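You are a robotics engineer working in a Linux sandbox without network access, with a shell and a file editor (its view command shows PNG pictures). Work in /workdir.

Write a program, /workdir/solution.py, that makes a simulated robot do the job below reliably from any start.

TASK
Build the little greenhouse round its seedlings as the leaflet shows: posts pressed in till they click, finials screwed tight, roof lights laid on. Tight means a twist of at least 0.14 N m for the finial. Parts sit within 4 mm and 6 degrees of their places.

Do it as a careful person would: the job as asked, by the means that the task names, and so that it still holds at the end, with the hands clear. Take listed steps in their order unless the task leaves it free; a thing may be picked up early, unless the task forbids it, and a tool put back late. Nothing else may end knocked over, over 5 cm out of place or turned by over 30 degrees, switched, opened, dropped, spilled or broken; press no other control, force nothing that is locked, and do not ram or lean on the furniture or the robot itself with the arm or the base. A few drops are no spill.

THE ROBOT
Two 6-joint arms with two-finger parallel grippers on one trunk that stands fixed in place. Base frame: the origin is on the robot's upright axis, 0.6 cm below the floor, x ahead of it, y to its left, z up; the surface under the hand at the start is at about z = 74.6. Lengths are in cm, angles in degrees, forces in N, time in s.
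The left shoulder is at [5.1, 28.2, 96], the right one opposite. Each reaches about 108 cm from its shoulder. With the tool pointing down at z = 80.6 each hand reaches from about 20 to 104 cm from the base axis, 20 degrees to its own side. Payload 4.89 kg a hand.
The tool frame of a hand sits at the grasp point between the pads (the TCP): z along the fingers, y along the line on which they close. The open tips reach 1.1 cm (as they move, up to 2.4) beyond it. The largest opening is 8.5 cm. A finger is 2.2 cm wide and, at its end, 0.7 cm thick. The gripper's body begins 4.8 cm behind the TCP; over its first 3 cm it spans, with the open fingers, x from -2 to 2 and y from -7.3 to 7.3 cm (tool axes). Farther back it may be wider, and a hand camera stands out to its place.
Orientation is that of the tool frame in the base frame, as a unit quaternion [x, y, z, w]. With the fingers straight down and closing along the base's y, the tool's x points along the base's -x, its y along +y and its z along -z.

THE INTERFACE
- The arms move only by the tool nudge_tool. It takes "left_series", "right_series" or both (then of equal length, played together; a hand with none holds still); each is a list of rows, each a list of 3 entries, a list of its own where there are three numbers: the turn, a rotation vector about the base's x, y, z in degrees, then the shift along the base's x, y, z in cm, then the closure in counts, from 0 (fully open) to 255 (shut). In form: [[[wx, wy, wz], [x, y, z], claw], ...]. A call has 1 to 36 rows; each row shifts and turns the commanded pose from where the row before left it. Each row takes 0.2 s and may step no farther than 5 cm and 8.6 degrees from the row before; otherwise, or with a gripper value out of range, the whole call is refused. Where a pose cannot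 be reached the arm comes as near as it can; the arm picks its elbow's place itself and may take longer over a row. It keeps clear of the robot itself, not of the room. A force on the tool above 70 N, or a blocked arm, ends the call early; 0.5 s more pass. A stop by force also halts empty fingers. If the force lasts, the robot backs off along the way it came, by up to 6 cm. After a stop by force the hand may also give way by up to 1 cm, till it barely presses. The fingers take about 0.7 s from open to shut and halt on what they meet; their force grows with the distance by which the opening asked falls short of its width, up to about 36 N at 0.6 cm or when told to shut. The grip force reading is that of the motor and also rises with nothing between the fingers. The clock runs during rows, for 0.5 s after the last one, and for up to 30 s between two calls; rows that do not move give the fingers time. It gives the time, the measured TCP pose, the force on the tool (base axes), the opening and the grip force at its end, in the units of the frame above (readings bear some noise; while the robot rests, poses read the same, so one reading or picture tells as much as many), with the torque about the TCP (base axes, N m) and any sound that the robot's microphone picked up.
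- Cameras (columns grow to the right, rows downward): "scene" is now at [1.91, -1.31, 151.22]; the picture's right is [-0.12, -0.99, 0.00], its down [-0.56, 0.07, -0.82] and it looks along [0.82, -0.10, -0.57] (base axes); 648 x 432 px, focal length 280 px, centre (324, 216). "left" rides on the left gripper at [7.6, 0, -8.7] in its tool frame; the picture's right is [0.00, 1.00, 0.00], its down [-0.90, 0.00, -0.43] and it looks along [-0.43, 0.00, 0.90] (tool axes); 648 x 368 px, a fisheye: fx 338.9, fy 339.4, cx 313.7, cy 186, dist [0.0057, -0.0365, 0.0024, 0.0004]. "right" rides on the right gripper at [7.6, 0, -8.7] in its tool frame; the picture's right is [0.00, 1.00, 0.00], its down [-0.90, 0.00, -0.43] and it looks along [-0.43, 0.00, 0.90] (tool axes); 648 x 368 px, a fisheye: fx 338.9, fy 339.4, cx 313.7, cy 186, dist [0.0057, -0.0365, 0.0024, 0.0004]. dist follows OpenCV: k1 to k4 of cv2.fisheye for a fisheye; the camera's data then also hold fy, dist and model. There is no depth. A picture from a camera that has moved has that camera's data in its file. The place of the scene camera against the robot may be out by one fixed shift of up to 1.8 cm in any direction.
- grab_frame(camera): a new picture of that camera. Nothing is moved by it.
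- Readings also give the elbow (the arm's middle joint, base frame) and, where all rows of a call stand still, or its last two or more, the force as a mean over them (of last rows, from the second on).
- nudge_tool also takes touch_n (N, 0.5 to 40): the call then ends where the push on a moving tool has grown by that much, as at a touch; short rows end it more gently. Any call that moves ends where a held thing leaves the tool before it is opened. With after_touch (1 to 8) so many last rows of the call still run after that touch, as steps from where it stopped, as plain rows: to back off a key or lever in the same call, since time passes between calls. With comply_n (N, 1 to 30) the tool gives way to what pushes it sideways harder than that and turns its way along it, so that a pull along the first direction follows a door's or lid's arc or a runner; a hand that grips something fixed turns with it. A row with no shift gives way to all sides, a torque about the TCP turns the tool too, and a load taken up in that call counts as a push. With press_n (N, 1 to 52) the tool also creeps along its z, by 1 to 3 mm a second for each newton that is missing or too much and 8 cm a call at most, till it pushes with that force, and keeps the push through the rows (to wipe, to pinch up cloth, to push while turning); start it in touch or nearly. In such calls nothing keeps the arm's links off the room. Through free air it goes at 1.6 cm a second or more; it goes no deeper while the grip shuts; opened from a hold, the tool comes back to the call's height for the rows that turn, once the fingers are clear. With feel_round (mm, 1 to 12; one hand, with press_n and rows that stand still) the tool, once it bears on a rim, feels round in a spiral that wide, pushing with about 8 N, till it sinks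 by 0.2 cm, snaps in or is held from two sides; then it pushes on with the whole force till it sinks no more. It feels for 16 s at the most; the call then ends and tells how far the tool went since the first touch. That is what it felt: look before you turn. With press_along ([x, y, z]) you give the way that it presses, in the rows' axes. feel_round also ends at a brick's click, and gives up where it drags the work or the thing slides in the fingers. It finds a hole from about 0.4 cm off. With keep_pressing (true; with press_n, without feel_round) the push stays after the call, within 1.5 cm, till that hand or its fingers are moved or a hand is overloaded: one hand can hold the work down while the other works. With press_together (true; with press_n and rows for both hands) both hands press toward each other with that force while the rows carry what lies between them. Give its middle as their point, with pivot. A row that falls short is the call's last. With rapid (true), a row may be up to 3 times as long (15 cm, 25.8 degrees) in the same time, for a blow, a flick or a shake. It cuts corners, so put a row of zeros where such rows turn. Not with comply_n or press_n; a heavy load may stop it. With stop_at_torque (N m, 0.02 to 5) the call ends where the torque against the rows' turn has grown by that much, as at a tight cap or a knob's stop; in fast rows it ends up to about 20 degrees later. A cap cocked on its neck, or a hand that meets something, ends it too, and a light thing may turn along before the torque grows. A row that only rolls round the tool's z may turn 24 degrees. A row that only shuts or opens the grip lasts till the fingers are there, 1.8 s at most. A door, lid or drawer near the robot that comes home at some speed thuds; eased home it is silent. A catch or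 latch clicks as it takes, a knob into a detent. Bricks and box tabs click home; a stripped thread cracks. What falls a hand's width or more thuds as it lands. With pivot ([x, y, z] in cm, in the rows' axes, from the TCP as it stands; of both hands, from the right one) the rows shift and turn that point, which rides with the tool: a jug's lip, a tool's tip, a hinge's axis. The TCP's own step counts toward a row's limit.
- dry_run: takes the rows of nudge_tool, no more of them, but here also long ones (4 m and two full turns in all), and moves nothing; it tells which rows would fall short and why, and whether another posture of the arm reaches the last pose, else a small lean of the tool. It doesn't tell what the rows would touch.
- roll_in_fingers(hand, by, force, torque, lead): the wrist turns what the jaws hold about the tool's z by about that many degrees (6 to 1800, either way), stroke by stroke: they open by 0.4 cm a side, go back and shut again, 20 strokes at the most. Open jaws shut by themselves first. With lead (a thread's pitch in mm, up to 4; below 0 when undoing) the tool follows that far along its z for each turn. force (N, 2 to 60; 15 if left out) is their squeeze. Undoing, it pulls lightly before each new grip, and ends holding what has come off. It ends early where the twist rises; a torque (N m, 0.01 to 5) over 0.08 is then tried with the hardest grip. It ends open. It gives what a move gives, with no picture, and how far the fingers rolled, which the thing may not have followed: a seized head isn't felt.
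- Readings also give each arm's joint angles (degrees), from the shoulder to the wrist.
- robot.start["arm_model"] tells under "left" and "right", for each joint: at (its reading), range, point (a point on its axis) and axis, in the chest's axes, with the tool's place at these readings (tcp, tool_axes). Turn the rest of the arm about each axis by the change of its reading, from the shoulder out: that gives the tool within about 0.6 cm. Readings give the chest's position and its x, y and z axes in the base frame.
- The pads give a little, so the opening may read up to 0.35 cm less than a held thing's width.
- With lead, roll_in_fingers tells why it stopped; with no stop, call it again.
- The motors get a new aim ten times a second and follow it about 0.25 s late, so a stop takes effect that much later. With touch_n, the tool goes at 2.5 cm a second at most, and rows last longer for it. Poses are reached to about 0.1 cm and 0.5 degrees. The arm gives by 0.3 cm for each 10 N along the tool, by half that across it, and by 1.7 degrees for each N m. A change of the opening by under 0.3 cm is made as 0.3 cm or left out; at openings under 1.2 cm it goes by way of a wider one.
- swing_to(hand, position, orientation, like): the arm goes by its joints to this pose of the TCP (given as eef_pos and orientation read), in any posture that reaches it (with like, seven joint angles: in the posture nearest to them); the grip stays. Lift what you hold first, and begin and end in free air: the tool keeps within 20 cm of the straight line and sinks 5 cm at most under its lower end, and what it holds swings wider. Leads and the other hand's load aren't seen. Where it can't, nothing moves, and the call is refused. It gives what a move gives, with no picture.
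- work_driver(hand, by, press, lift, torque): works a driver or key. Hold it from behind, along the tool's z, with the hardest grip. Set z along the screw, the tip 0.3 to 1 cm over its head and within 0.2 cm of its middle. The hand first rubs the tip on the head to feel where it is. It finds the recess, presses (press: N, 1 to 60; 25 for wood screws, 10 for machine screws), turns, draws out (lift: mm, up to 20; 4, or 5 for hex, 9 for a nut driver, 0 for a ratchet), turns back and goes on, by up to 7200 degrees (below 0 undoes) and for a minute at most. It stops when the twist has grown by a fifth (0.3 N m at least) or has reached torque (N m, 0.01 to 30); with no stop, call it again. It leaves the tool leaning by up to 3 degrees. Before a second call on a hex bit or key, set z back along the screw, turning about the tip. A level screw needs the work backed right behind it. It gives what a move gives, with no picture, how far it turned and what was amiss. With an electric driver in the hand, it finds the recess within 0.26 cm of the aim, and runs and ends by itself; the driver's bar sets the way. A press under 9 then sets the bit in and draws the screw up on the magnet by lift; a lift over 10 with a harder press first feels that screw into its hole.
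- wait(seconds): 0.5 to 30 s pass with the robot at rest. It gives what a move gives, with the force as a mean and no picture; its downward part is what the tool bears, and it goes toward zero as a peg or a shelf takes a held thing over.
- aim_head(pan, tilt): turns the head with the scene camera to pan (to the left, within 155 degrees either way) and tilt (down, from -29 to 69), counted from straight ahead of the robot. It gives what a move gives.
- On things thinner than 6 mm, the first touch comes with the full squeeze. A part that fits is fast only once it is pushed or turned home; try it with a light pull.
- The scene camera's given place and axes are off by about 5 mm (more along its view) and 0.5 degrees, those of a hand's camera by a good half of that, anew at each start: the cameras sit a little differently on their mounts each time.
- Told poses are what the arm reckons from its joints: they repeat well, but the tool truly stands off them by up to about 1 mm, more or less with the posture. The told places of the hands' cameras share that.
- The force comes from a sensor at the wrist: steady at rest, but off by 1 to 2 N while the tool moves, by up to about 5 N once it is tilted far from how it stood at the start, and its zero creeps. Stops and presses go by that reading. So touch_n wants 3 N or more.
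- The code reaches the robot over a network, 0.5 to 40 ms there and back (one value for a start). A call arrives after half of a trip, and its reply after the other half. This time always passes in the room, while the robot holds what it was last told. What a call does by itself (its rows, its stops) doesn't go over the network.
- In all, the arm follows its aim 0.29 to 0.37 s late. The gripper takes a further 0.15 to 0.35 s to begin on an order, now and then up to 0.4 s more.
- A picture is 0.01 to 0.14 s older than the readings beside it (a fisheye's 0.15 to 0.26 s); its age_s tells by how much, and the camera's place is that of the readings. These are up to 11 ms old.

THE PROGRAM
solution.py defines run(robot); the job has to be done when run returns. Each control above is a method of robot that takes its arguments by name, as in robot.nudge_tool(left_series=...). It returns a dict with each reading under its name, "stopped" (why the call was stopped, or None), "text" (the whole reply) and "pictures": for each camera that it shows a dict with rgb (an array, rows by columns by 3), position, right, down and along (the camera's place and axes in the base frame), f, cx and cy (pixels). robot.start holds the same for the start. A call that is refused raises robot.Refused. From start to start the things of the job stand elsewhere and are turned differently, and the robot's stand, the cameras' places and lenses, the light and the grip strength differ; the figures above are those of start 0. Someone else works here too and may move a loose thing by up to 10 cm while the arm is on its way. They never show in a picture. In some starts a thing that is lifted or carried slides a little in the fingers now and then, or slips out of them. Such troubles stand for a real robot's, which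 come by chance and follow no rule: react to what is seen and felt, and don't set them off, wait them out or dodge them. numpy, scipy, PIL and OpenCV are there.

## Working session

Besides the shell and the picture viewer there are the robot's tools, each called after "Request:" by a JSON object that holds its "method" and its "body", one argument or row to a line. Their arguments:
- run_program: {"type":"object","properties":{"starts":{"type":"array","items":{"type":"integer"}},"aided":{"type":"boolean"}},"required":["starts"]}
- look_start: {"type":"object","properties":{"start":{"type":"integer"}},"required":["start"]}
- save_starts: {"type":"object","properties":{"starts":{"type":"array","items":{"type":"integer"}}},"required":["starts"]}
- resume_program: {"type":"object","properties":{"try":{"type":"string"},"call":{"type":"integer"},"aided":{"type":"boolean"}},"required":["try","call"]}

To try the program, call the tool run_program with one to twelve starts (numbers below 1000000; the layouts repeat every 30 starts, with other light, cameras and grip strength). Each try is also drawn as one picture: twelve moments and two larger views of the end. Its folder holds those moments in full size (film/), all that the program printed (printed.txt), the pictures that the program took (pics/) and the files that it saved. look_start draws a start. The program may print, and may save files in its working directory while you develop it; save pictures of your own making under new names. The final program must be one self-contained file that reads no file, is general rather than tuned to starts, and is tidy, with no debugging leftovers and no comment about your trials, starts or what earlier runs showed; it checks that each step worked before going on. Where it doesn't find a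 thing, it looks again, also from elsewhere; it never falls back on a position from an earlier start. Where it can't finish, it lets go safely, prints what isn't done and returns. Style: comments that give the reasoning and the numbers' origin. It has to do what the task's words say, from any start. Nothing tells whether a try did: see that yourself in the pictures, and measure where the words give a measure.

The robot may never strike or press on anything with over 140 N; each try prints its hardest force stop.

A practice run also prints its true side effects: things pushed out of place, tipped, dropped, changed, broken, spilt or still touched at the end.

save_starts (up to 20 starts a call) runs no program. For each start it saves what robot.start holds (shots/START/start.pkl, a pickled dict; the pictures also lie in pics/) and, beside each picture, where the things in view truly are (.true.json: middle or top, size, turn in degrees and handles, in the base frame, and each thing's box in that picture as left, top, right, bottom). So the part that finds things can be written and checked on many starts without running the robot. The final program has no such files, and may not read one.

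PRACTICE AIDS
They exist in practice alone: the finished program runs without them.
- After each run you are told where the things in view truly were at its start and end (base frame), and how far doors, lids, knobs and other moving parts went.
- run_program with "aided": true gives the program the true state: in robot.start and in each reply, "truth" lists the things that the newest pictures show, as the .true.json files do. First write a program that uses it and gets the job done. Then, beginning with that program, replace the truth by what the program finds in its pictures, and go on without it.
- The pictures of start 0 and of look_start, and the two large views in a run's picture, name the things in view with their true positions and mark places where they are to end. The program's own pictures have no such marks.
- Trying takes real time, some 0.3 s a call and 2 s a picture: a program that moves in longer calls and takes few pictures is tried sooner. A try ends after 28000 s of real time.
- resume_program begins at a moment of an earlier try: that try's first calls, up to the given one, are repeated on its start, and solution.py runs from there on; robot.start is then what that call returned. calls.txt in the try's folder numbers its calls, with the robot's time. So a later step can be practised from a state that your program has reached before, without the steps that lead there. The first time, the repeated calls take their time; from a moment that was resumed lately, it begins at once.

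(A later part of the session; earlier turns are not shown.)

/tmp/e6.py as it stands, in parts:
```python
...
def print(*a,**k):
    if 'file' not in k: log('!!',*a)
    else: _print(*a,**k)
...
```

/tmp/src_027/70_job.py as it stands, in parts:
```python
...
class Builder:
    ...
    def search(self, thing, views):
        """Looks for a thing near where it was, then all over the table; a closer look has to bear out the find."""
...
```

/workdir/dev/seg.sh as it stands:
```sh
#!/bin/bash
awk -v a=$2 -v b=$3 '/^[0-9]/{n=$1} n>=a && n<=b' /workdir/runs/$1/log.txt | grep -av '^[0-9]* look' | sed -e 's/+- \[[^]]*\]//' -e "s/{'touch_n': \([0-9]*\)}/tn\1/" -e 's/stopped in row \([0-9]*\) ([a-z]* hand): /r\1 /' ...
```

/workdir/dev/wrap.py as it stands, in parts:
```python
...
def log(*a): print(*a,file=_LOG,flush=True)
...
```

```bash
cd /workdir && cat src/50_arm.py && ls runs/027_start245 runs/027_start245/film && cat dev/vm.py
```

```text
# ---------------------------------------------------------------- the arms

SIDES = {'left': 1, 'right': -1}
FULL_STRETCH = 80.8         # upper arm and forearm together are 81.7 long
DOWN = pose(turn=(0, 180, 0))


def arm_base(side):
    return np.array([6, 42 * side, 96])


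def parked(side):
    """Where a hand waits while the other one works."""
    return upright(38, 32 * side, 106) @ DOWN


def posture(side, T):
    """For tool poses: the distance from shoulder to wrist, the last joint's angle, and the three wrist
    joints' places. The link lengths are those of the robot's arm model."""
    x, z = T[..., :3, 0], T[..., :3, 2]
    third = T[..., :3, 3] - 24.2 * z
    dx, dy = np.moveaxis((third - arm_base(side))[..., :2], -1, 0)
    swing = np.arctan2(dy, dx) + side * np.arcsin(np.minimum(1, 13.4 / np.hypot(dx, dy)))
    aside = np.stack([-np.sin(swing), np.cos(swing), 0 * swing], -1)
    back = unit(np.cross(aside, z))
    second = third + 10 * back
    first = second + 13.4 * side * aside
    roll = np.degrees(np.arctan2(dot(np.cross(back, x), z), dot(back, x)))
    return norm(first - arm_base(side), axis=-1), roll, np.stack([first, second, third], -2)


def off_other_hand(side, wrist):
    """The gap between these wrist joints and the other hand, as it waits; their axes touch at 13 cm."""
    return norm(wrist[..., :2] - parked(-side)[:2, 3], axis=-1).min(-1) - 13


def raised(T, height):
    return upright(z=height) @ T


def within_reach(side, T):
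    """The pose, drawn toward the shoulder if the arm is too short for it."""
    step = upright(*0.2 * unit((arm_base(side) - T[:3, 3])[:2]))
    for _ in range(300):
        if posture(side, T)[0] <= FULL_STRETCH:
            break
        T = step @ T
    return T


def between(side, start, end, step):
    """Poses along a straight line, no more than a row apart; the last joint keeps off its stop."""
    rolls = posture(side, start)[1], posture(side, end)[1]
    count = max(1, int(np.ceil(norm(end[:3, 3] - start[:3, 3]) / step)), int(abs(rolls[1] - rolls[0]) / 9))
    while True:
        way = [start]
        for share in np.arange(1, count + 1) / count:
            T = start + share * (end - start)
            z = T[:3, 2] = unit(T[:3, 2])
            wrist = posture(side, T)[2]
            x = apply(pose(turn=z * np.interp(share, (0, 1), rolls)), unit(wrist[1] - wrist[2]))
            T[:3, :2] = np.column_stack([x, np.cross(z, x)])
            way.append(T)
        if all(norm(turn_of(b @ inv(a))) < 8.4 for a, b in zip(way, way[1:])):
            return way[1:]
        count += 1


def gripper_points(shut, opened):
    """Points on the fingers, between two openings, and half a cm outside the rest of the hand."""
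    tip, y = tip_reach(shut), opened / 2
    fingers = [(x, b, z) for x in (-1.1, -0.4, 0.4, 1.1) for b, z in (
        (y, tip), (y + 0.8, tip), (y + 1.4, tip - 0.7), (y + 1.5, tip - 2.2))]
    links = [(x, b, z) for x in (-2.2, -0.8, 0.8, 2.2) for b, z in (
        (y + 0.8, tip - 3.7), (y + 2, tip - 3.6), (y + 3.4, tip - 3.8), (y / 2 + 5, -4), (7.2, -6.5))]
    body = [(4.3 * np.cos(a), 4.3 * np.sin(a), z) for a in np.arange(16) * np.pi / 8 for z in (-7.5, -12, -17)]
    # The camera's underside is covered closely, or a post's top could pass between its points.
    camera = [*itertools.product((-6.5, -5.6, -4.8, *np.linspace(4.9, 10.3, 7)), np.linspace(-2.8, 2.8, 7), [-7.4]),
              *itertools.product((-6.5, 10.3), np.linspace(-2.8, 2.8, 7), (-10, -12.5))]
    return np.array([(x, i * b, z) for x, b, z in fingers + links for i in BOTH] + body + camera)


def room_round(things, side, T, points):
    """The least gap between the things and these points of the hand, the wrist or the forearm."""
    stretch, _, wrist = posture(side, T)
    elbow = (arm_base(side) + wrist[0]) / 2 + (0, 0, np.sqrt(max(0, FULL_STRETCH ** 2 - stretch ** 2)) / 2)
    spine = np.linspace([elbow, *wrist[:2]], wrist, 9).reshape(-1, 3)
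    # The links are 3.9 cm in radius, and their caps stand out further.
    return min(gaps(things, apply(T, points)).min(), gaps(things, spine, 9.0).min() - 5.5, off_other_hand(side, wrist))


class Trouble(Exception):
    """A step has not worked."""


class GivenUp(Exception):
    """A step has failed too often."""


class Hand:
    def __init__(self, robot, name):
        self.robot, self.name, self.side = robot, name, SIDES[name]
        self.mount = np.eye(4)      # the camera's true pose against its told one
        self.closure, self.sounds = 0, ''
        self.load = None            # what the fingers hold,
        self.grip = None            # its pose in them when last known,
        self.origin = None          # and the pose and parent that it was lifted from
        self.note(robot.start)

    def note(self, reply):
        turn = Rotation.from_quat(reply[self.name + '_orientation']).as_rotvec(degrees=True)
        self.T = pose(reply[self.name + '_eef_pos'], turn)
        self.width = reply[self.name + '_width']
        self.sounds += str(reply.get('heard', ''))

    def order(self, control, **arguments):
        try:
            reply = getattr(self.robot, control)(**arguments)
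        except self.robot.Refused as refusal:
            raise Trouble(f'the robot refuses: {refusal}') from None
        self.note(reply)
        return reply

    @property
    def empty(self):
        return self.width < 0.2     # half the thinnest part

    def play(self, way, **options):
        """Runs through the poses, a row each; returns why it stopped early, if so. The rows start from
        the measured pose, so every move also makes good what the one before missed."""
        rows = [[turn_of(b @ inv(a)).tolist(), (b - a)[:3, 3].tolist(), self.closure]
                for a, b in zip([self.T, *way], way)]
        for first in range(0, len(rows), 36):
            stopped = self.order('nudge_tool', **{self.name + '_series': rows[first:first + 36]}, **options)['stopped']
            if self.load and (self.empty or 'left the tool' in str(stopped)):
                raise Trouble(f'the {self.load.kind} has slipped out')
            if stopped:
                return stopped

    def move(self, *stations, step=3.5):
        """A move through free air, with a last row to come to rest in."""
        way = [T for a, b in zip([self.T, *stations], stations) for T in between(self.side, a, b, step)]
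        stopped = self.play(way + way[-1:])
        if stopped or norm((self.T - way[-1])[:3, 3]) > 3:
            raise Trouble(stopped or 'the arm falls short')

    def feel(self, goal, step=0.15, force=4):
        """A slow move that ends at a touch; says whether it touched."""
        stopped = self.play(between(self.side, self.T, goal, step), touch_n=force)
        if 'blocked' in str(stopped):
            raise Trouble(stopped)
        return bool(stopped)

    def feel_in(self, depth):
        """Feels round for the hole beside which the held part stands, and lowers it in."""
        self.play([self.T] * 2, press_n=8, feel_round=3, press_along=[0, 0, -1])
        self.move(raised(self.T, 0.5))      # takes off the 8 N that the arm has given way to
        self.feel(raised(self.T, -depth - 0.8), 0.2, 6)

    def settle(self, goal, points=((0, 0, 0),), within=0.06):
        """Corrects until these points, in the tool's frame, are where the goal has them."""
        for _ in range(4):
            if norm((apply(goal, points) - apply(self.T, points)) * (1, 1, 0.4), axis=1).max() < within:
                break
            self.play(between(self.side, self.T, goal, 2))

    def ask_for(self, width):
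        """Sets the opening that the fingers take up during the next move."""
        self.closure = int(np.clip(round(255 * (1 - width / 8.5)), 0, 255))

    def open_to(self, width):
        self.ask_for(width)
        self.play([self.T])

    def look(self):
        return View(self.robot.grab_frame(camera=self.name)['pictures'][self.name], self)

runs/027_start245:
calls.pkl
calls.txt
cp_0.txt
cp_116.txt
cp_136.txt
cp_157.txt
cp_171.txt
cp_191.txt
cp_213.txt
cp_22.txt
cp_237.txt
cp_259.txt
cp_288.txt
cp_314.txt
cp_340.txt
cp_369.txt
cp_406.txt
cp_429.txt
cp_465.txt
cp_52.txt
cp_74.txt
cp_97.txt
film
film.png
fits.pkl
log.txt
pics
printed.txt
solution.py

runs/027_start245/film:
00_0s.png
01_66s.png
02_102s.png
03_144s.png
04_206s.png
05_288s.png
06_358s.png
07_495s.png
08_682s.png
09_849s.png
10_995s.png
11_1134s.png
# vm.py run:n run:n ... overlays from several runs
import sys; sys.path.insert(0,'/workdir/dev')
from lib import *
ims=[]; R={}
for a in sys.argv[1:]:
    name,n,*z=a.split(':'); n=int(n); r=R[name]=R.get(name) or Run(name)
    while r.calls[n-r.off][0]!='grab_frame': n+=1
    v=r.view(n); os_=[]; fs=[f for f in r.fits if n in f['ns']]
    if z and z[0]!='z': fs=[f for f in fs if f['state'][f['index']][0].startswith(z[0])]
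    if fs:
        th,_=r.state(fs[-1])
        for i in {f['index'] for f in fs}: th[i].T=max([f for f in fs if f['index']==i],key=lambda f:f['share'])['after']
        for i in {f['index'] for f in fs}: os_+=[Outline(v,t,th,4) for t in family(th[i],th) if t is th[i] or t.kind!='pot']
    ims.append(overlay(v,os_,1.0,(400,300) if z and z[0]!='-' else None))
save(ims,min(3 if z and z[0]!='-' else 2,len(ims)))
```

```bash
cd /workdir && python dev/vm.py 027_start245:481:- 027_start245:489:- 027_start245:491:- 027_start245:503:- && sed -n 480,500p runs/027_start245/calls.txt | cut -c1-200; tail -30 runs/027_start245/printed.txt | cut -c1-250
```

```text
480 782.3 s nudge_tool
481 782.3 s grab_frame
482 783.3 s nudge_tool
483 784.7 s nudge_tool
484 786.0 s nudge_tool
485 803.2 s nudge_tool
486 804.2 s nudge_tool
487 805.6 s nudge_tool
488 807.0 s nudge_tool
489 807.0 s grab_frame
490 808.9 s nudge_tool
491 808.9 s grab_frame
492 810.1 s wait
493 813.9 s nudge_tool
494 814.9 s wait
495 816.3 s nudge_tool
496 817.2 s nudge_tool
497 818.2 s nudge_tool
498 819.1 s nudge_tool
499 820.1 s nudge_tool
500 821.1 s nudge_tool
```

View /workdir/view/m.png

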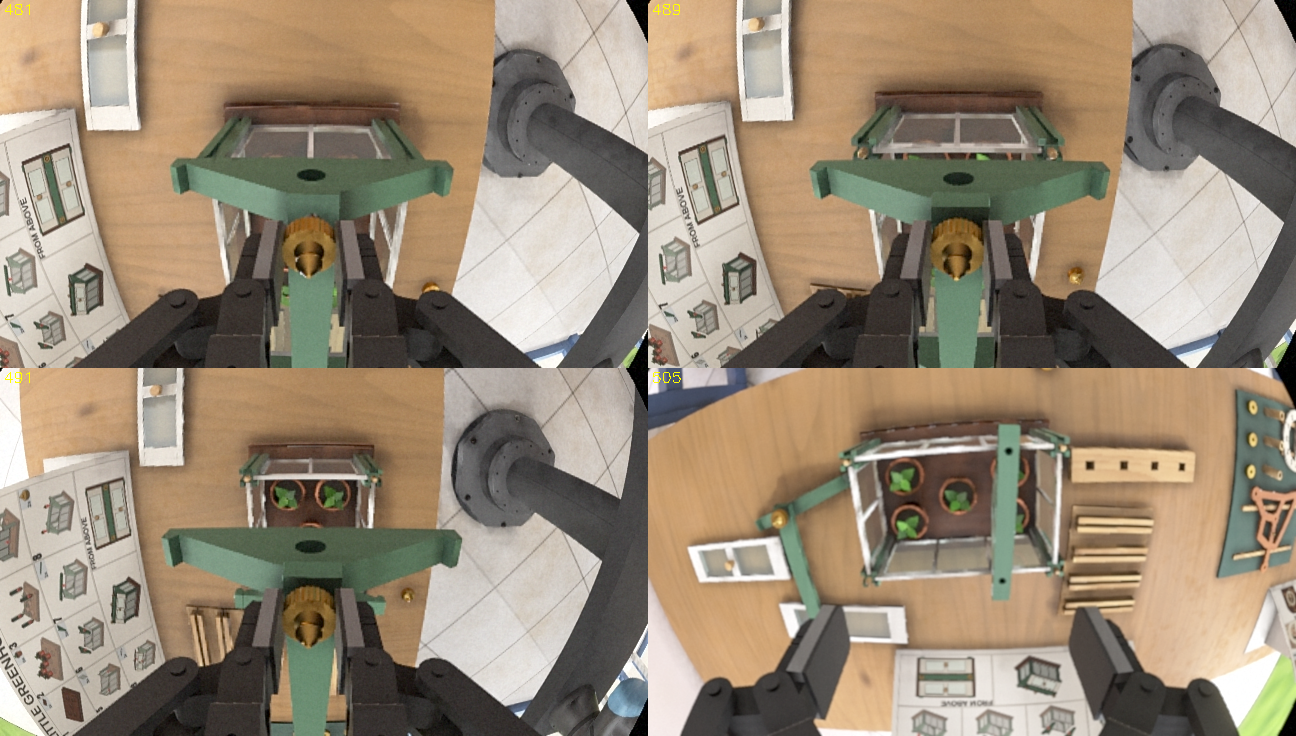

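```bash
cd /workdir && sed -n 1,75p src/60_plan.py; cat > dev/t43.py <<'E'
import glob,re,sys
for f in sorted(glob.glob('/workdir/runs/02[367]_start*/log.txt')):
    L=open(f,errors='ignore').read().split('\n')
    on=False
    for i,l in enumerate(L):
        if l.startswith('>> install'): on='finial' in l; 
        if on and l.startswith('>> insert'): out=[f.split('/')[-2]]
        if on and 'touch_n' in l and 'out' in dir():
            m=re.search(r' p \[\s*([-\d.]+),?\s+([-\d.]+),?\s+([-\d.]+)',l); out.append(m.group(3)+('T' if 'TOUCH' in l else ''))
        if on and 'feel_round' in l: out.append('FR')
        if on and l.startswith('gauge'): out.append('g%.2f'%float(l.split()[-1]))
        if on and l.startswith('height'): out.append('h%.2f'%float(l.split()[-1]))
        if on and l.startswith('>> screw'): print(' '.join(out)); on=False
E
python dev/t43.py
```

```text
# ---------------------------------------------------------------- planning

class Grasp:
    """The tool's pose against a part, the part's width there, and whether it can be fitted when so held."""

    def __init__(self, T, width, tilt, builds):
        self.T, self.width, self.tilt, self.builds = T, width, tilt, builds


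def pinches(low, bite, spots, tilts=(0, 10, 20, 30), rest=np.eye(4), builds=True):
    """Grasps from above, for a part that has the pose `rest` on the table.

    low:   the height that the finger tips go down to.
    bite:  how far above the tips it is pinched.
    spots: where it can be pinched: x, y, the side that the camera is on, and its width there.
    tilts: how far the hand may lean toward that side.
    """
    grasps = []
    for (x, y, yaw, width), tilt in itertools.product(spots, tilts):
        T, tip = upright(x, y, 0, yaw + 180) @ pose(turn=(0, -tilt, 0)) @ DOWN, tip_reach(width)
        # As the hand leans, a shallow pinch moves toward the pads' lower corner.
        T[:2, 3] -= T[:2, :3] @ (max(0, 1.1 - bite) * np.clip(tilt / 30, -1, 1), 0, tip - bite)
        T[2, 3] = low + abs(T[2, :3]) @ (1.1, 0, tip)
        grasps.append(Grasp(inv(rest) @ T, width, tilt, builds))
    return grasps


class Handling:
    """How a kind of part is held.

    folds: how many turns about its upright leave it looking the same.
    entry: how far it slides down into its place.
    """

    def __init__(self, folds, entry, grasps):
        self.entry, self.grasps, self.rests = entry, grasps, []
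        self.turns = np.array([upright(yaw=360 * k / folds) for k in range(folds)])

    def lying(self, rest, lows, width, builds, along=(0,)):
        """Adds how it lies when toppled, top toward -x. The hand leans that way to take it, and the
        other way to stand it up; held otherwise, it can only be laid down elsewhere."""
        self.rests = [upright(yaw=yaw) @ rest for yaw in range(0, 360, 45)]
        self.grasps += pinches(lows[0], 0.55, [(0, 0, 0, width)], (-40, -50), rest, builds)
        for low, x in itertools.product(lows, along):
            self.grasps += pinches(low, 0.55, [(x, 0, yaw, width) for yaw in (0, 180)], (0, 20, 40), rest, False)
        return self


# Long parts are pinched off their middle, so that the camera, 7.7 cm to the side, sees one end go in.
FAR = (0, 10, 20, 30, 40, 50)           # leaning brings the wrist nearer
ENDWAYS = (0, -10, -18, -25, 10)        # leaning further the other way would hide that end
HANDLING = {
    'plinth': Handling(2, 0, pinches(1.5, 0.5, [(6, 0, yaw, 2) for yaw in (0, 180)] + [
        (9.6, y, yaw, 3.6) for y in (-2.8, 2.8) for yaw in (90, 270)], (0, 10, 20))),
    'pot': Handling(24, 1.2, pinches(2.2, 1.2, [(0, 0, 0, 4.22)], FAR)).lying(
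        pose((3.45, 0, 1.47), (0, -79, 0)), (1.4, 2.55), 4.22, True),     # 2.55 clears the plinth
    'post': Handling(4, 1.2, pinches(7, 1.5, [(0, 0, 0, 1.8)])).lying(
        pose((8, 0, 0.9), (0, -90, 0)), (0.3, 1.15), 1.8, True, (-1.4, 0.8, 3, 5.2, 7.4)),
    'long pane': Handling(2, 10, pinches(7, 1.5, [(5.75, 0, 0, 0.4)], ENDWAYS)),
    'short pane': Handling(2, 10, pinches(7, 1.5, [(2.25, 0, 0, 0.4)], ENDWAYS)),
    'gable': Handling(2, 0.8, pinches(1.4, 1.4, [(1.5, 0, 0, 1.8)])
                      + pinches(1.95, 1.2, [(1.5, 0, 0, 1.8)])).lying(      # 1.95 clears the post rack
        pose((6.35, 0, 0.9), (0, -90, 0)) @ upright(yaw=90), (0.2,), 0.6, False),     # by its stud
    'beam': Handling(2, 1.9, pinches(0.15, 0.4, [(3.2, 0, 0, 2.4)]) + pinches(
        0.3, 0.4, [(x, 0, 0, 2.4) for x in (-10, -6.5, -3.2, 0, 6.5, 10)], (0, 20), builds=False)),
    # A finial is screwed about the tool's axis, so that has to be its own.
    'finial': Handling(24, 0.9, pinches(0.15, 0.45, [(0, 0, 0, 2.2)], FAR[:1])
                       + pinches(0.15, 0.45, [(0, 0, 0, 2.2)], FAR[1:], builds=False)).lying(
        pose((0.67, 0, 1.61), (0, -123, 0)), (0.3, 0.75), 2.2, False),     # 0.75 clears the plinth's foot
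    'roof light': Handling(2, 1.2, pinches(1.38, 0.65, [(0, 0, yaw, 1.47) for yaw in range(0, 180, 30)], FAR)),
    # Not a part, but the spot on one where the tips of the shut fingers are set to drag it.
    'spot': Handling(24, 0, pinches(0.2, 0, [(0, 0, 0, 0)], FAR)),
}
# So near the table the hand can't turn a finial all the way up, but let go at 30 degrees it rights itself.
```

```bash
cd /workdir && grep -a -n -A32 '>> insert \[ *-\?9.8 *0. *18.1' runs/027_start246/log.txt 2>/dev/null | cut -c1-220 | head -50; ls runs | grep 027
```

```text
027_start210
027_start217
027_start227
027_start242
027_start244
027_start245
027_start246
027_start249
027_start252
027_start253
027_start255
027_start259
```

```bash
cd /workdir && grep -a -A45 'install finial' runs/027_start246/log.txt | cut -c1-220 | head -50
```

```text
>> install finial [-9.8  0.  18.1]|0
>> grasp finial[ 61.55 -46.63  73.09] right tilt 0 cost 1.6
436 nudge r 14 [-11.52 -24.66 -24.58] 147  t 719.6 p [61.56, -46.61, 83.78] F [1.2, -1.4, -0.1] T [0.19, 0.18, 0.02] w 3.64
437 look right
   fit 437 finial  [ 0.1  -0.03  0.    0.    0.   -0.01] +- [0.02 0.02 0.   0.   0.   0.75] share 0.69/0.69 of 53
   fit 437 finial  [ 0.11 -0.03  0.    0.    0.   -0.17] +- [0.02 0.02 0.   0.   0.   3.  ] share 0.67/0.65 of 53
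438 nudge r 3 [ 0.09 -0.04 -3.61] 147  t 720.9 p [61.7, -46.62, 80.11] F [1.2, -1.0, 0.6] T [0.12, 0.16, 0.01] w 3.64
439 look right
   fit 439 finial  [-0.05  0.06  0.    0.    0.   -0.02] +- [0.01 0.02 0.   0.   0.   0.75] share 0.75/0.69 of 53
   fit 439 finial  [-0.04  0.06  0.    0.    0.   -0.2 ] +- [0.01 0.02 0.   0.   0.   3.  ] share 0.73/0.65 of 53
440 nudge r 2 [-0.09  0.02  0.06] 147  t 722.0 p [61.58, -46.63, 80.23] F [1.8, -0.8, 0.2] T [0.12, 0.24, -0.01] w 3.68
441 nudge r 12 [ 0.03  0.03 -4.56] 147 {'touch_n': 4} t 725.1 p [61.58, -46.64, 75.62] F [0.7, -0.8, 0.9] T [0.13, 0.09, 0.01] w 3.64
442 nudge r 1 [0. 0. 0.] 255  t 726.5 p [61.58, -46.64, 75.62] F [0.0, -1.0, 0.8] T [0.14, 0.0, 0.01] w 2.16
443 nudge r 5 [0.  0.  4.5] 255  t 728.2 p [61.59, -46.61, 80.12] F [0.8, -1.6, -0.9] T [0.22, 0.12, 0.01] w 2.16
>> insert  [-9.8  0.  18.1]|180
444 nudge r 15 [ 8.12 30.01 17.52] 255  t 731.9 p [69.69, -16.66, 97.59] F [1.1, -1.5, 0.1] T [0.21, 0.13, -0.01] w 2.16
445 look right
   fit 445 finial held [ 0.05 -0.   -0.15  0.    0.    0.  ] +- [0.06 0.01 0.08 0.15 0.   0.15] share 0.89/0.85 of 39
   fit 445 plinth  [0.02 0.03 0.   0.   0.   0.05] +- [0.01 0.01 0.   0.   0.   0.09] share 0.82/0.75 of 383
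446 nudge r 3 [ 0.69 -0.12 -1.4 ] 255  t 733.3 p [70.45, -16.76, 96.28] F [0.9, -1.0, 0.1] T [0.15, 0.13, 0.01] w 2.16
447 nudge r 14 [-0.07 -0.03 -2.09] 255 {'touch_n': 4} t 736.6 p [70.42, -16.77, 94.57] F [1.0, -1.6, 1.0] T [0.23, 0.15, 0.0] w 2.16 stopped in row 14 (right hand): TOUCH
gauge finial -0.2185462793898495
448 nudge r 2 [-0.7   0.14  0.6 ] 255  t 737.7 p [69.7, -16.56, 95.15] F [1.6, -0.6, -0.6] T [0.09, 0.19, 0.02] w 2.16
449 look right
   fit 449 finial held [-0.17  0.   -0.   -0.    0.    0.  ] +- [0.01 0.01 0.01 0.15 0.   0.15] share 0.78/0.77 of 42
   fit 449 finial held [-0.16  0.   -0.02 -0.04  0.    0.  ] +- [0.03 0.01 0.04 0.53 0.   0.6 ] share 0.78/0.74 of 42
   fit 449 plinth  [-0.01  0.03  0.    0.    0.    0.23] +- [0.01 0.01 0.   0.   0.   0.1 ] share 0.75/0.74 of 315
   fit 449 plinth  [-0.01  0.03  0.    0.    0.    0.24] +- [0.01 0.01 0.   0.   0.   0.1 ] share 0.75/0.74 of 315
450 nudge r 1 [ 0.09  0.11 -0.18] 255  t 738.8 p [69.83, -16.49, 95.05] F [1.0, -1.3, 0.3] T [0.19, 0.13, 0.02] w 2.16
451 nudge r 1 [-0.04  0.04 -0.08] 255  t 739.6 p [69.82, -16.45, 94.95] F [1.5, -1.5, -0.4] T [0.21, 0.21, -0.01] w 2.16
452 nudge r 7 [-0.03 -0.   -0.98] 255 {'touch_n': 4} t 741.5 p [69.82, -16.5, 94.39] F [1.4, -1.9, 1.5] T [0.26, 0.18, 0.01] w 2.16 stopped in row 7 (right hand): TOUCH
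height 0.7182971674765071
453 nudge r 6 [-0.03  0.05 -1.52] 255 {'touch_n': 10} t 742.8 p [69.8, -16.47, 94.38] F [2.2, -1.2, 1.6] T [0.16, 0.2, -0.01] w 2.16 stopped in row 4 (right hand): TOUCH
height 0.7082261473371574
454 roll_ r 0   {'by': 800, 'force': 20, 'torque': 0.2, 'lead': 1} t 794.8 p [69.71, -16.49, 94.18] F [0.8, -1.0, 0.2] T [0.15, 0.11, 0.0] w 3.23 fingers rolled: 800.0 strokes: 6
455 nudge r 10 [0.09 0.02 0.13] 158  t 797.5 p [69.83, -16.49, 94.28] F [0.6, -1.3, 0.4] T [0.18, 0.07, -0.01] w 3.23
456 roll_ r 0   {'by': 800, 'force': 20, 'torque': 0.2, 'lead': 1} t 851.1 p [69.86, -16.55, 94.15] F [1.4, -1.0, 0.7] T [0.15, 0.2, -0.01] w 3.28 fingers rolled: 800.0 strokes: 6
457 nudge r 10 [-0.06  0.08 -0.06] 157  t 853.8 p [69.72, -16.44, 94.06] F [1.2, -1.3, 0.5] T [0.17, 0.16, 0.02] w 3.28
458 nudge r 1 [ 0.08 -0.03  0.03] 157  t 854.6 p [69.83, -16.47, 94.07] F [1.3, -1.9, 0.5] T [0.26, 0.19, 0.0] w 3.28
459 roll_ r 0   {'by': 800, 'force': 20, 'torque': 0.2, 'lead': 1} t 893.6 p [69.74, -16.5, 94.0] F [2.2, -0.8, 0.8] T [0.12, 0.3, -0.01] w 3.23 fingers rolled: 525.0 strokes: 5 stopped: the twist at the wrist rose to th
>> let_go  plinth[71.92 -7.02 73.09]
460 nudge r 4 [0.  0.  4.5] 158  t 895.1 p [69.72, -16.52, 98.51] F [1.0, -0.7, 0.2] T [0.09, 0.12, 0.01] w 3.23
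## checkpoint 460 w
>> install finial [ 9.8  0.  18.1]|0
>> set_aside finial[92.61  7.   73.09] [71.92 -7.02 73.09]|77  
>> grasp finial[92.61  7.   73.09] left tilt 10 cost 4.2
461 nudge r 14 [-31.72 -15.48   7.49] 158  t 899.6 p [38.03, -31.97, 105.95] F [1.5, -0.8, 0.4] T [0.13, 0.19, 0.01] w 3.23
462 nudge l 21 [ 54.49 -24.89 -22.29] 147  t 905.1 p [92.57, 7.01, 83.81] F [0.8, -0.5, 1.2] T [0.08, 0.14, 0.03] w 3.56
463 look left
   fit 463 finial  [0.15 0.13 0.   0.   0.   0.  ] +- [0.02 0.01 0.   0.   0.   0.75] share 0.85/0.77 of 58
```

```bash
cd /workdir && cat > dev/t43.py <<'E'
import glob,re,sys
rows=[]
for f in sorted(glob.glob('/workdir/runs/02[367]_start*/log.txt')):
    L=open(f,errors='ignore').read().split('\n')
    on=False; out=None
    for i,l in enumerate(L):
        if l.startswith('>> install'): on='finial' in l; out=None
        if on and l.startswith('>> insert'): out=[f.split('/')[-2].replace('_start',':')]
        if not out: continue
        if 'touch_n' in l:
            m=re.search(r' p \[\s*([-\d.]+),?\s+([-\d.]+),?\s+([-\d.]+)',l); out.append(m.group(3)[1:]+('T' if 'TOUCH' in l else ''))
        if 'feel_round' in l: out.append('FR')
        if l.startswith('gauge'): out.append('g%.2f'%float(l.split()[-1]))
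        if l.startswith('height'): out.append('h%.2f'%float(l.split()[-1]))
        if ' roll_ ' in l or l.startswith('!!'): print(' '.join(out)); out=None
E
python dev/t43.py
```

```text
023:150 6.01T g-0.13 5.78T h0.67 5.78T h0.67
023:150 6.04 5.76 5.76T h0.49 5.75T h0.48
023:152 5.81T g-0.10 5.6T h0.69 5.59T h0.68
023:152 5.76T g-0.26 5.57T h0.71 5.56T h0.70
023:154 4.77T g-0.08 4.53T h0.66 4.48T h0.61
023:156 6.4T g-0.25 6.22T h0.72 6.21T h0.71
023:156 6.37T g-0.08 6.15T h0.68 6.15T h0.68
023:159 6.3 6.08T h0.68 6.07T h0.67
023:159 6.33T g-0.17 6.12T h0.69 6.11T h0.68
023:161 6.24T g-0.23 6.04T h0.70 6.02T h0.68
023:161 6.34T g-0.24 6.14T h0.70 6.14T h0.70
023:162 5.76T g-0.22 5.57T h0.71 5.56T h0.70
023:162 5.66T g-0.20 5.45T h0.69 5.42T h0.66
023:163 6.07T g0.02 5.89T h0.72 5.89T h0.72
023:163 6.18T g-0.20 6.0T h0.72 5.99T h0.71
023:165 5.24T g-0.06 5.05T h0.71 5.04T h0.70
023:165 5.3T g-0.45 5.31T h0.91 5.31T FR 5.05T h0.65
023:168 6.13T g-0.17 5.92T h0.69 5.92T h0.69
023:168 6.11T g-0.15 5.93T h0.72 5.91T h0.70
023:169 5.18T g-0.09 4.99T h0.71 4.97T h0.69
023:169 5.28T g0.04 5.05T h0.67 5.05T h0.67
026:210 5.18T g-0.28 4.98T h0.70 4.94T h0.66
026:210 5.24T g-0.25 5.03T h0.69 4.99T h0.65
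026:211 5.41T g-0.15 5.21T h0.70 5.19T h0.68
026:211 5.53T g-0.14 5.35T h0.72 5.32T h0.69
026:213 5.37T g-0.16 5.17T h0.70 5.16T h0.69
026:213 5.3 5.07T h0.65 5.06T h0.64
026:215 6.24T g-0.13 6.04T h0.70 6.03T h0.69
026:215 6.21T g-0.14 6.05T h0.74 6.05T h0.74
026:218 4.71T g-0.17 4.48T h0.67 4.48T h0.67
026:218 4.7T g-0.12 4.49T h0.69 4.48T h0.68
026:220 4.69T g-0.46 4.48T h0.69 4.45T h0.66
026:220 4.58T g-0.29 4.37T h0.68 4.37T h0.69
026:221 6.19T g-0.16 5.99T h0.70 5.97T h0.68
026:221 6.23T g-0.00 6.02T h0.69 6.0T h0.67
026:224 6.33T g-0.14 6.15T h0.72 6.12T h0.69
026:224 6.39 6.18T h0.48 6.17T h0.47
026:226 4.7T g-0.14 4.5T h0.70 4.5T h0.70
026:226 4.66T g-0.13 4.46T h0.70 4.45T h0.69
026:228 6.06T g-0.20 5.86T h0.70 5.82T h0.66
026:228 6.1T g-0.24 5.9T h0.70 5.89T h0.69
027:210 5.03T g-0.07 4.82T h0.69 4.76T h0.63
027:210 5.24T g-0.44 5.04T h0.70 4.96T h0.62
027:217 6.06 5.83T h0.71 5.82T h0.70
027:217 6.03T g-0.19 5.84T h0.71 5.84T h0.71
027:242 5.45T g-0.18 5.22T h0.67 5.21T h0.66
027:242 5.36T g-0.22 5.18T h0.72 5.16T h0.70
027:244 6.11 5.87T h0.70 5.87T h0.70
027:244 5.95T g-0.31 5.99T h0.91 5.99T FR 5.74T h0.66
027:245 4.87 4.88T h1.15 4.88T FR 4.53T h0.80
027:246 4.57T g-0.22 4.39T h0.72 4.38T h0.71
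027:246 4.62T g-0.17 4.45T h0.73 4.43T h0.71
027:249 5.49T g-0.18 5.33T h0.74 5.33T h0.74
027:249 5.53T g-0.17 5.33T h0.70 5.33T h0.70
027:253 5.31T g-0.05 5.15T h0.74 5.12T h0.71
027:253 5.18T g-0.23 4.99T h0.71 4.98T h0.70
027:255 6.11T g-0.06 5.9T h0.69 5.82T h0.61
027:255 5.97T g-0.03 5.77T h0.70 5.75T h0.68
027:259 5.97T g-0.19 5.75T h0.66 5.75T h0.66
027:259
027:259 6.12T g-0.20 5.91T h0.69 5.9T h0.68
```

```bash
cd /workdir && grep -a -n '^!!\|>> install post' runs/027_start252/log.txt | head -20; dev/seg.sh 027_start252 225 270 190
```

```text
226:!! the pot is not where it was; trying again
449:>> install post [ 9.8 -6.3  2.4]|0
488:>> install post [9.8 6.3 2.4]|0
526:>> install post [-9.8 -6.3  2.4]|0
620:!! the post does not click; trying again
630:>> install post [-9.8 -6.3  2.4]|0
668:>> install post [-9.8  6.3  2.4]|0
674:!! the post is not where it was; trying again
784:>> install post [-9.8  6.3  2.4]|0
900:!! the post does not go in; trying again
910:>> install post [-9.8  6.3  2.4]|0
989:!! the post does not go in; trying again
999:>> install post [-9.8  6.3  2.4]|0
1086:!! the post does not go in; trying again
1096:>> install post [-9.8  6.3  2.4]|0
1177:!! the post does not go in; trying again
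1187:>> install post [-9.8  6.3  2.4]|0
1272:!! the post does not go in; trying again
1282:>> install post [-9.8  6.3  2.4]|0
1360:!! the post does not go in; trying again
 fit 225 post [-0.09 0.01 0. -0.29 -0.14 -0.22] 0.85/0.74 of 77
226 l 2 [-0.1 0.13 -3.44] 159 p [75.74 24.89 89.48] F [-0.1 0.3 0.3] w 3.19
 fit 227 post [0.01 0.02 0. -0.04 0.15 0.02] 0.91/0.91 of 72
228 l 2 [0.06 0.04 -0. ] 159 p [75.81 24.88 89.51] F [-0.4 0.5 0.1] w 3.19
229 l 12 [-0.01 0.05 -4.53] 159 tn4 p [75.84 24.93 84.92] F [0.3 0.4 0.8] w 3.19
230 l 1 [0. 0. 0.] 255 p [75.85 24.93 84.93] F [0.4 0.1 1.4] w 1.8
231 l 5 [-0.01 -0.05 4.5 ] 255 p [75.83 24.85 89.45] F [-0.1 0.2 -0.6] w 1.8
>> insert [9.8 6.3 2.4]|180
232 l 15 [5.55 -16.02 0.57] 255 p [81.3 8.81 90.03] F [0.0 0.4 -0.1] w 1.8
 fit 233 post held [0.07 -0.02 -0.01 -0.06 0.5 0.02] 0.94/0.86 of 65
 fit 233 plinth [0.07 0.18 0. 0. 0. 0.25] 0.80/0.77 of 136
234 l 3 [0.08 -0.42 -1.59] 255 p [81.36 8.38 88.46] F [0.2 0.6 0.9] w 1.8
235 l 14 [0.01 0.01 -2.02] 255 tn4 p [81.39 8.38 86.73] F [0.3 0.7 1.1] w 1.8 r14 TOUCH
gauge post -0.30861589879679907
236 l 2 [-0.06 0.69 0.6 ] 255 p [81.34 9.01 87.33] F [0.3 -0.2 -0.7] w 1.8
 fit 237 post held [-0.25 -0.01 -0. -0.04 -0.72 0.02] 0.88/0.84 of 71
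 fit 237 plinth [-0.09 0.02 0. 0. 0. 0.06] 0.76/0.68 of 126
 fit 237 plinth [-0.09 0.03 0. 0. 0. 0.04] 0.75/0.62 of 126
238 l 1 [0.15 0.12 -0.2 ] 255 p [81.45 9.23 87.09] F [-0.3 0.7 0.7] w 1.8
239 l 1 [0.04 -0.1 0.04] 255 p [81.54 9.09 87.16] F [-0.3 0.2 0.2] w 1.8
240 l 1 [-0.05 0.04 -0.03] 255 p [81.45 9.12 87.21] F [0.2 1.0 0.0] w 1.8
241 l 1 [0.04 0.01 -0.08] 255 p [81.55 9.11 87.06] F [0.2 0.5 0.2] w 1.8
242 l 7 [-0.06 0.02 -0.93] 255 tn4 p [81.51 9.09 86.52] F [0.3 0.6 -0.2] w 1.8 r7 TOUCH
height 0.9895658289191118
243 l 6 [-0.03 0.04 -1.79] 255 tn10 p [81.47 9.09 85.52] F [-0.7 -0.7 -1.8] w 1.8 heard: snap r6 TOUCH
height -0.010548410543052
height -0.010548410543052
>> let_go plinth[71.95 2.06 74.07]
244 l 1 [0. 0. 0.] 171 p [81.46 9.18 85.65] F [-0.1 0.5 0.3] w 2.81
245 l 4 [0. 0. 4.5] 171 p [81.47 9.18 90.1] F [0.0 0.3 0.0] w 2.81
## checkpoint 245 w
>> install post [-9.8 -6.3 2.4]|0
>> grasp post[75.6 34.84 75.53] left tilt 0 cost 0.4
246 l 14 [-5.87 25.66 2.88] 159 p [75.58 34.84 92.98] F [-0.2 0.3 0.0] w 3.19
 fit 247 post [-0.07 0.1 0. 0.14 -0.15 0.16] 0.64/0.61 of 73
 fit 247 post [-0.08 0.21 0. 0.89 -0.05 0.42] 0.75/0.79 of 77
248 l 3 [-0.07 0.07 -3.5 ] 159 p [75.52 34.83 89.48] F [-0.2 0.7 0.4] w 3.19
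 fit 249 post [-0.02 0.06 0. -0.17 0.08 0.21] 0.64/0.42 of 72
 fit 249 post [-0.04 0.11 0. 0.15 0.15 0.95] 0.65/0.40 of 74
250 l 2 [-0.02 0.16 -0. ] 159 p [75.55 35.04 89.51] F [0.2 0.1 0.2] w 3.19
251 l 12 [-0.05 -0.05 -4.53] 159 tn4 p [75.54 35.04 84.89] F [-0.5 0.3 0.8] w 3.19
252 l 1 [0. 0. 0.] 255 p [75.54 35.04 84.9] F [-0.2 0.3 0.5] w 1.8
253 l 5 [0.04 0.12 4.5 ] 255 p [75.53 35.17 89.41] F [-0.3 0.4 -0.3] w 1.8
>> insert [-9.8 -6.3 2.4]|180
254 l 22 [-12.71 -40.19 0.67] 255 p [62.79 -5.05 90.07] F [-0.2 0.5 0.6] w 1.8
 fit 255 post held [-0.06 -0.02 -0.06 0.13 0.87 -0.01] 0.92/0.83 of 78
 fit 255 plinth [-0.02 -0.11 0. 0. 0. 0.17] 0.81/0.69 of 131
256 l 3 [0.11 -0.75 -1.53] 255 p [62.92 -5.81 88.54] F [-0.4 0.7 0.7] w 1.8
257 l 14 [-0.03 0.01 -2. ] 255 tn4 p [62.91 -5.79 86.7] F [-0.3 0.4 2.0] w 1.8
258 l 2 [-0.07 0.67 1.04] 255 p [62.81 -5.08 87.61] F [0.3 -0.2 0.0] w 1.8
 fit 259 post held [-0.08 -0.01 -0. 0.12 0.8 -0.02] 0.97/0.95 of 78
 fit 259 plinth [0.05 -0.03 0. 0. 0. 0.16] 0.79/0.71 of 104
260 l 1 [0.13 -0.1 -0.13] 255 p [62.99 -5.23 87.51] F [-0.7 0.4 -0.1] w 1.8
261 l 1 [-0.05 0.05 -0.03] 255 p [63.01 -5.24 87.51] F [-0.7 0.3 -0.2] w 1.8
262 l 1 [-0.07 0.06 -0.03] 255 p [62.9 -5.1 87.49] F [-0.1 -0.1 0.3] w 1.8
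263 l 1 [0.04 -0.08 -0.01] 255 p [62.9 -5.19 87.48] F [0.0 0.1 0.7] w 1.8
264 l 7 [0.03 0.01 -1. ] 255 tn4 p [62.93 -5.22 86.67] F [0.0 0.5 0.7] w 1.8 r7 TOUCH
height 0.7880181233128383
265 l 6 [-0.01 0.04 -1.59] 255 tn10 p [62.96 -5.18 86.66] F [-0.3 0.1 1.2] w 1.8 r4 TOUCH
266 l 2 [0. 0. 0.] 255 {'press_n': 8 'feel_round': 3 'press_along': [0 0 -1]} p [63.26 -5.17 86.41] F [-1.1 2.0 6.6] w 1.8 the left tool went since the first touch: [0.29 0.04 -0.27]
267 l 2 [0. 0. 0.5] 255 p [63.25 -5.16 86.55] F [-0.2 0.3 -0.1] w 1.8
268 l 10 [0. 0. -2.] 255 tn6 p [63.24 -5.17 86.47] F [0.1 0.3 0.7] w 1.8 r4 TOUCH
height 0.587854090017288
269 l 4 [-0.28 -0.02 3.61] 255 p [62.91 -5.23 90.1] F [0.9 0.6 -1.1] w 1.8
 fit 270 post held [-0.06 0. 0.04 -0.07 3.47 0. ] 0.60/0.21 of 63
 fit 270 post held [-0.07 0. -0.05 -0.04 2.17 -0. ] 0.44/0.13 of 71
 fit 270 post held [-0.17 0.02 -0.21 0.05 0.31 -0. ] 0.53/0.49 of 69
 fit 270 post held [-0.05 0.01 -0.04 0.04 0.52 -0. ] 0.53/0.49 of 69
 fit 270 post held [0.07 0.01 0.13 0.02 0.67 -0. ] 0.45/0.40 of 65
 fit 270 post held [0.12 -0.02 0.13 0.14 5.39 -0.13] 0.90/0.86 of 69
 fit 270 plinth [0.03 0. 0. 0. 0. -0.1 ] 0.87/0.84 of 124
```

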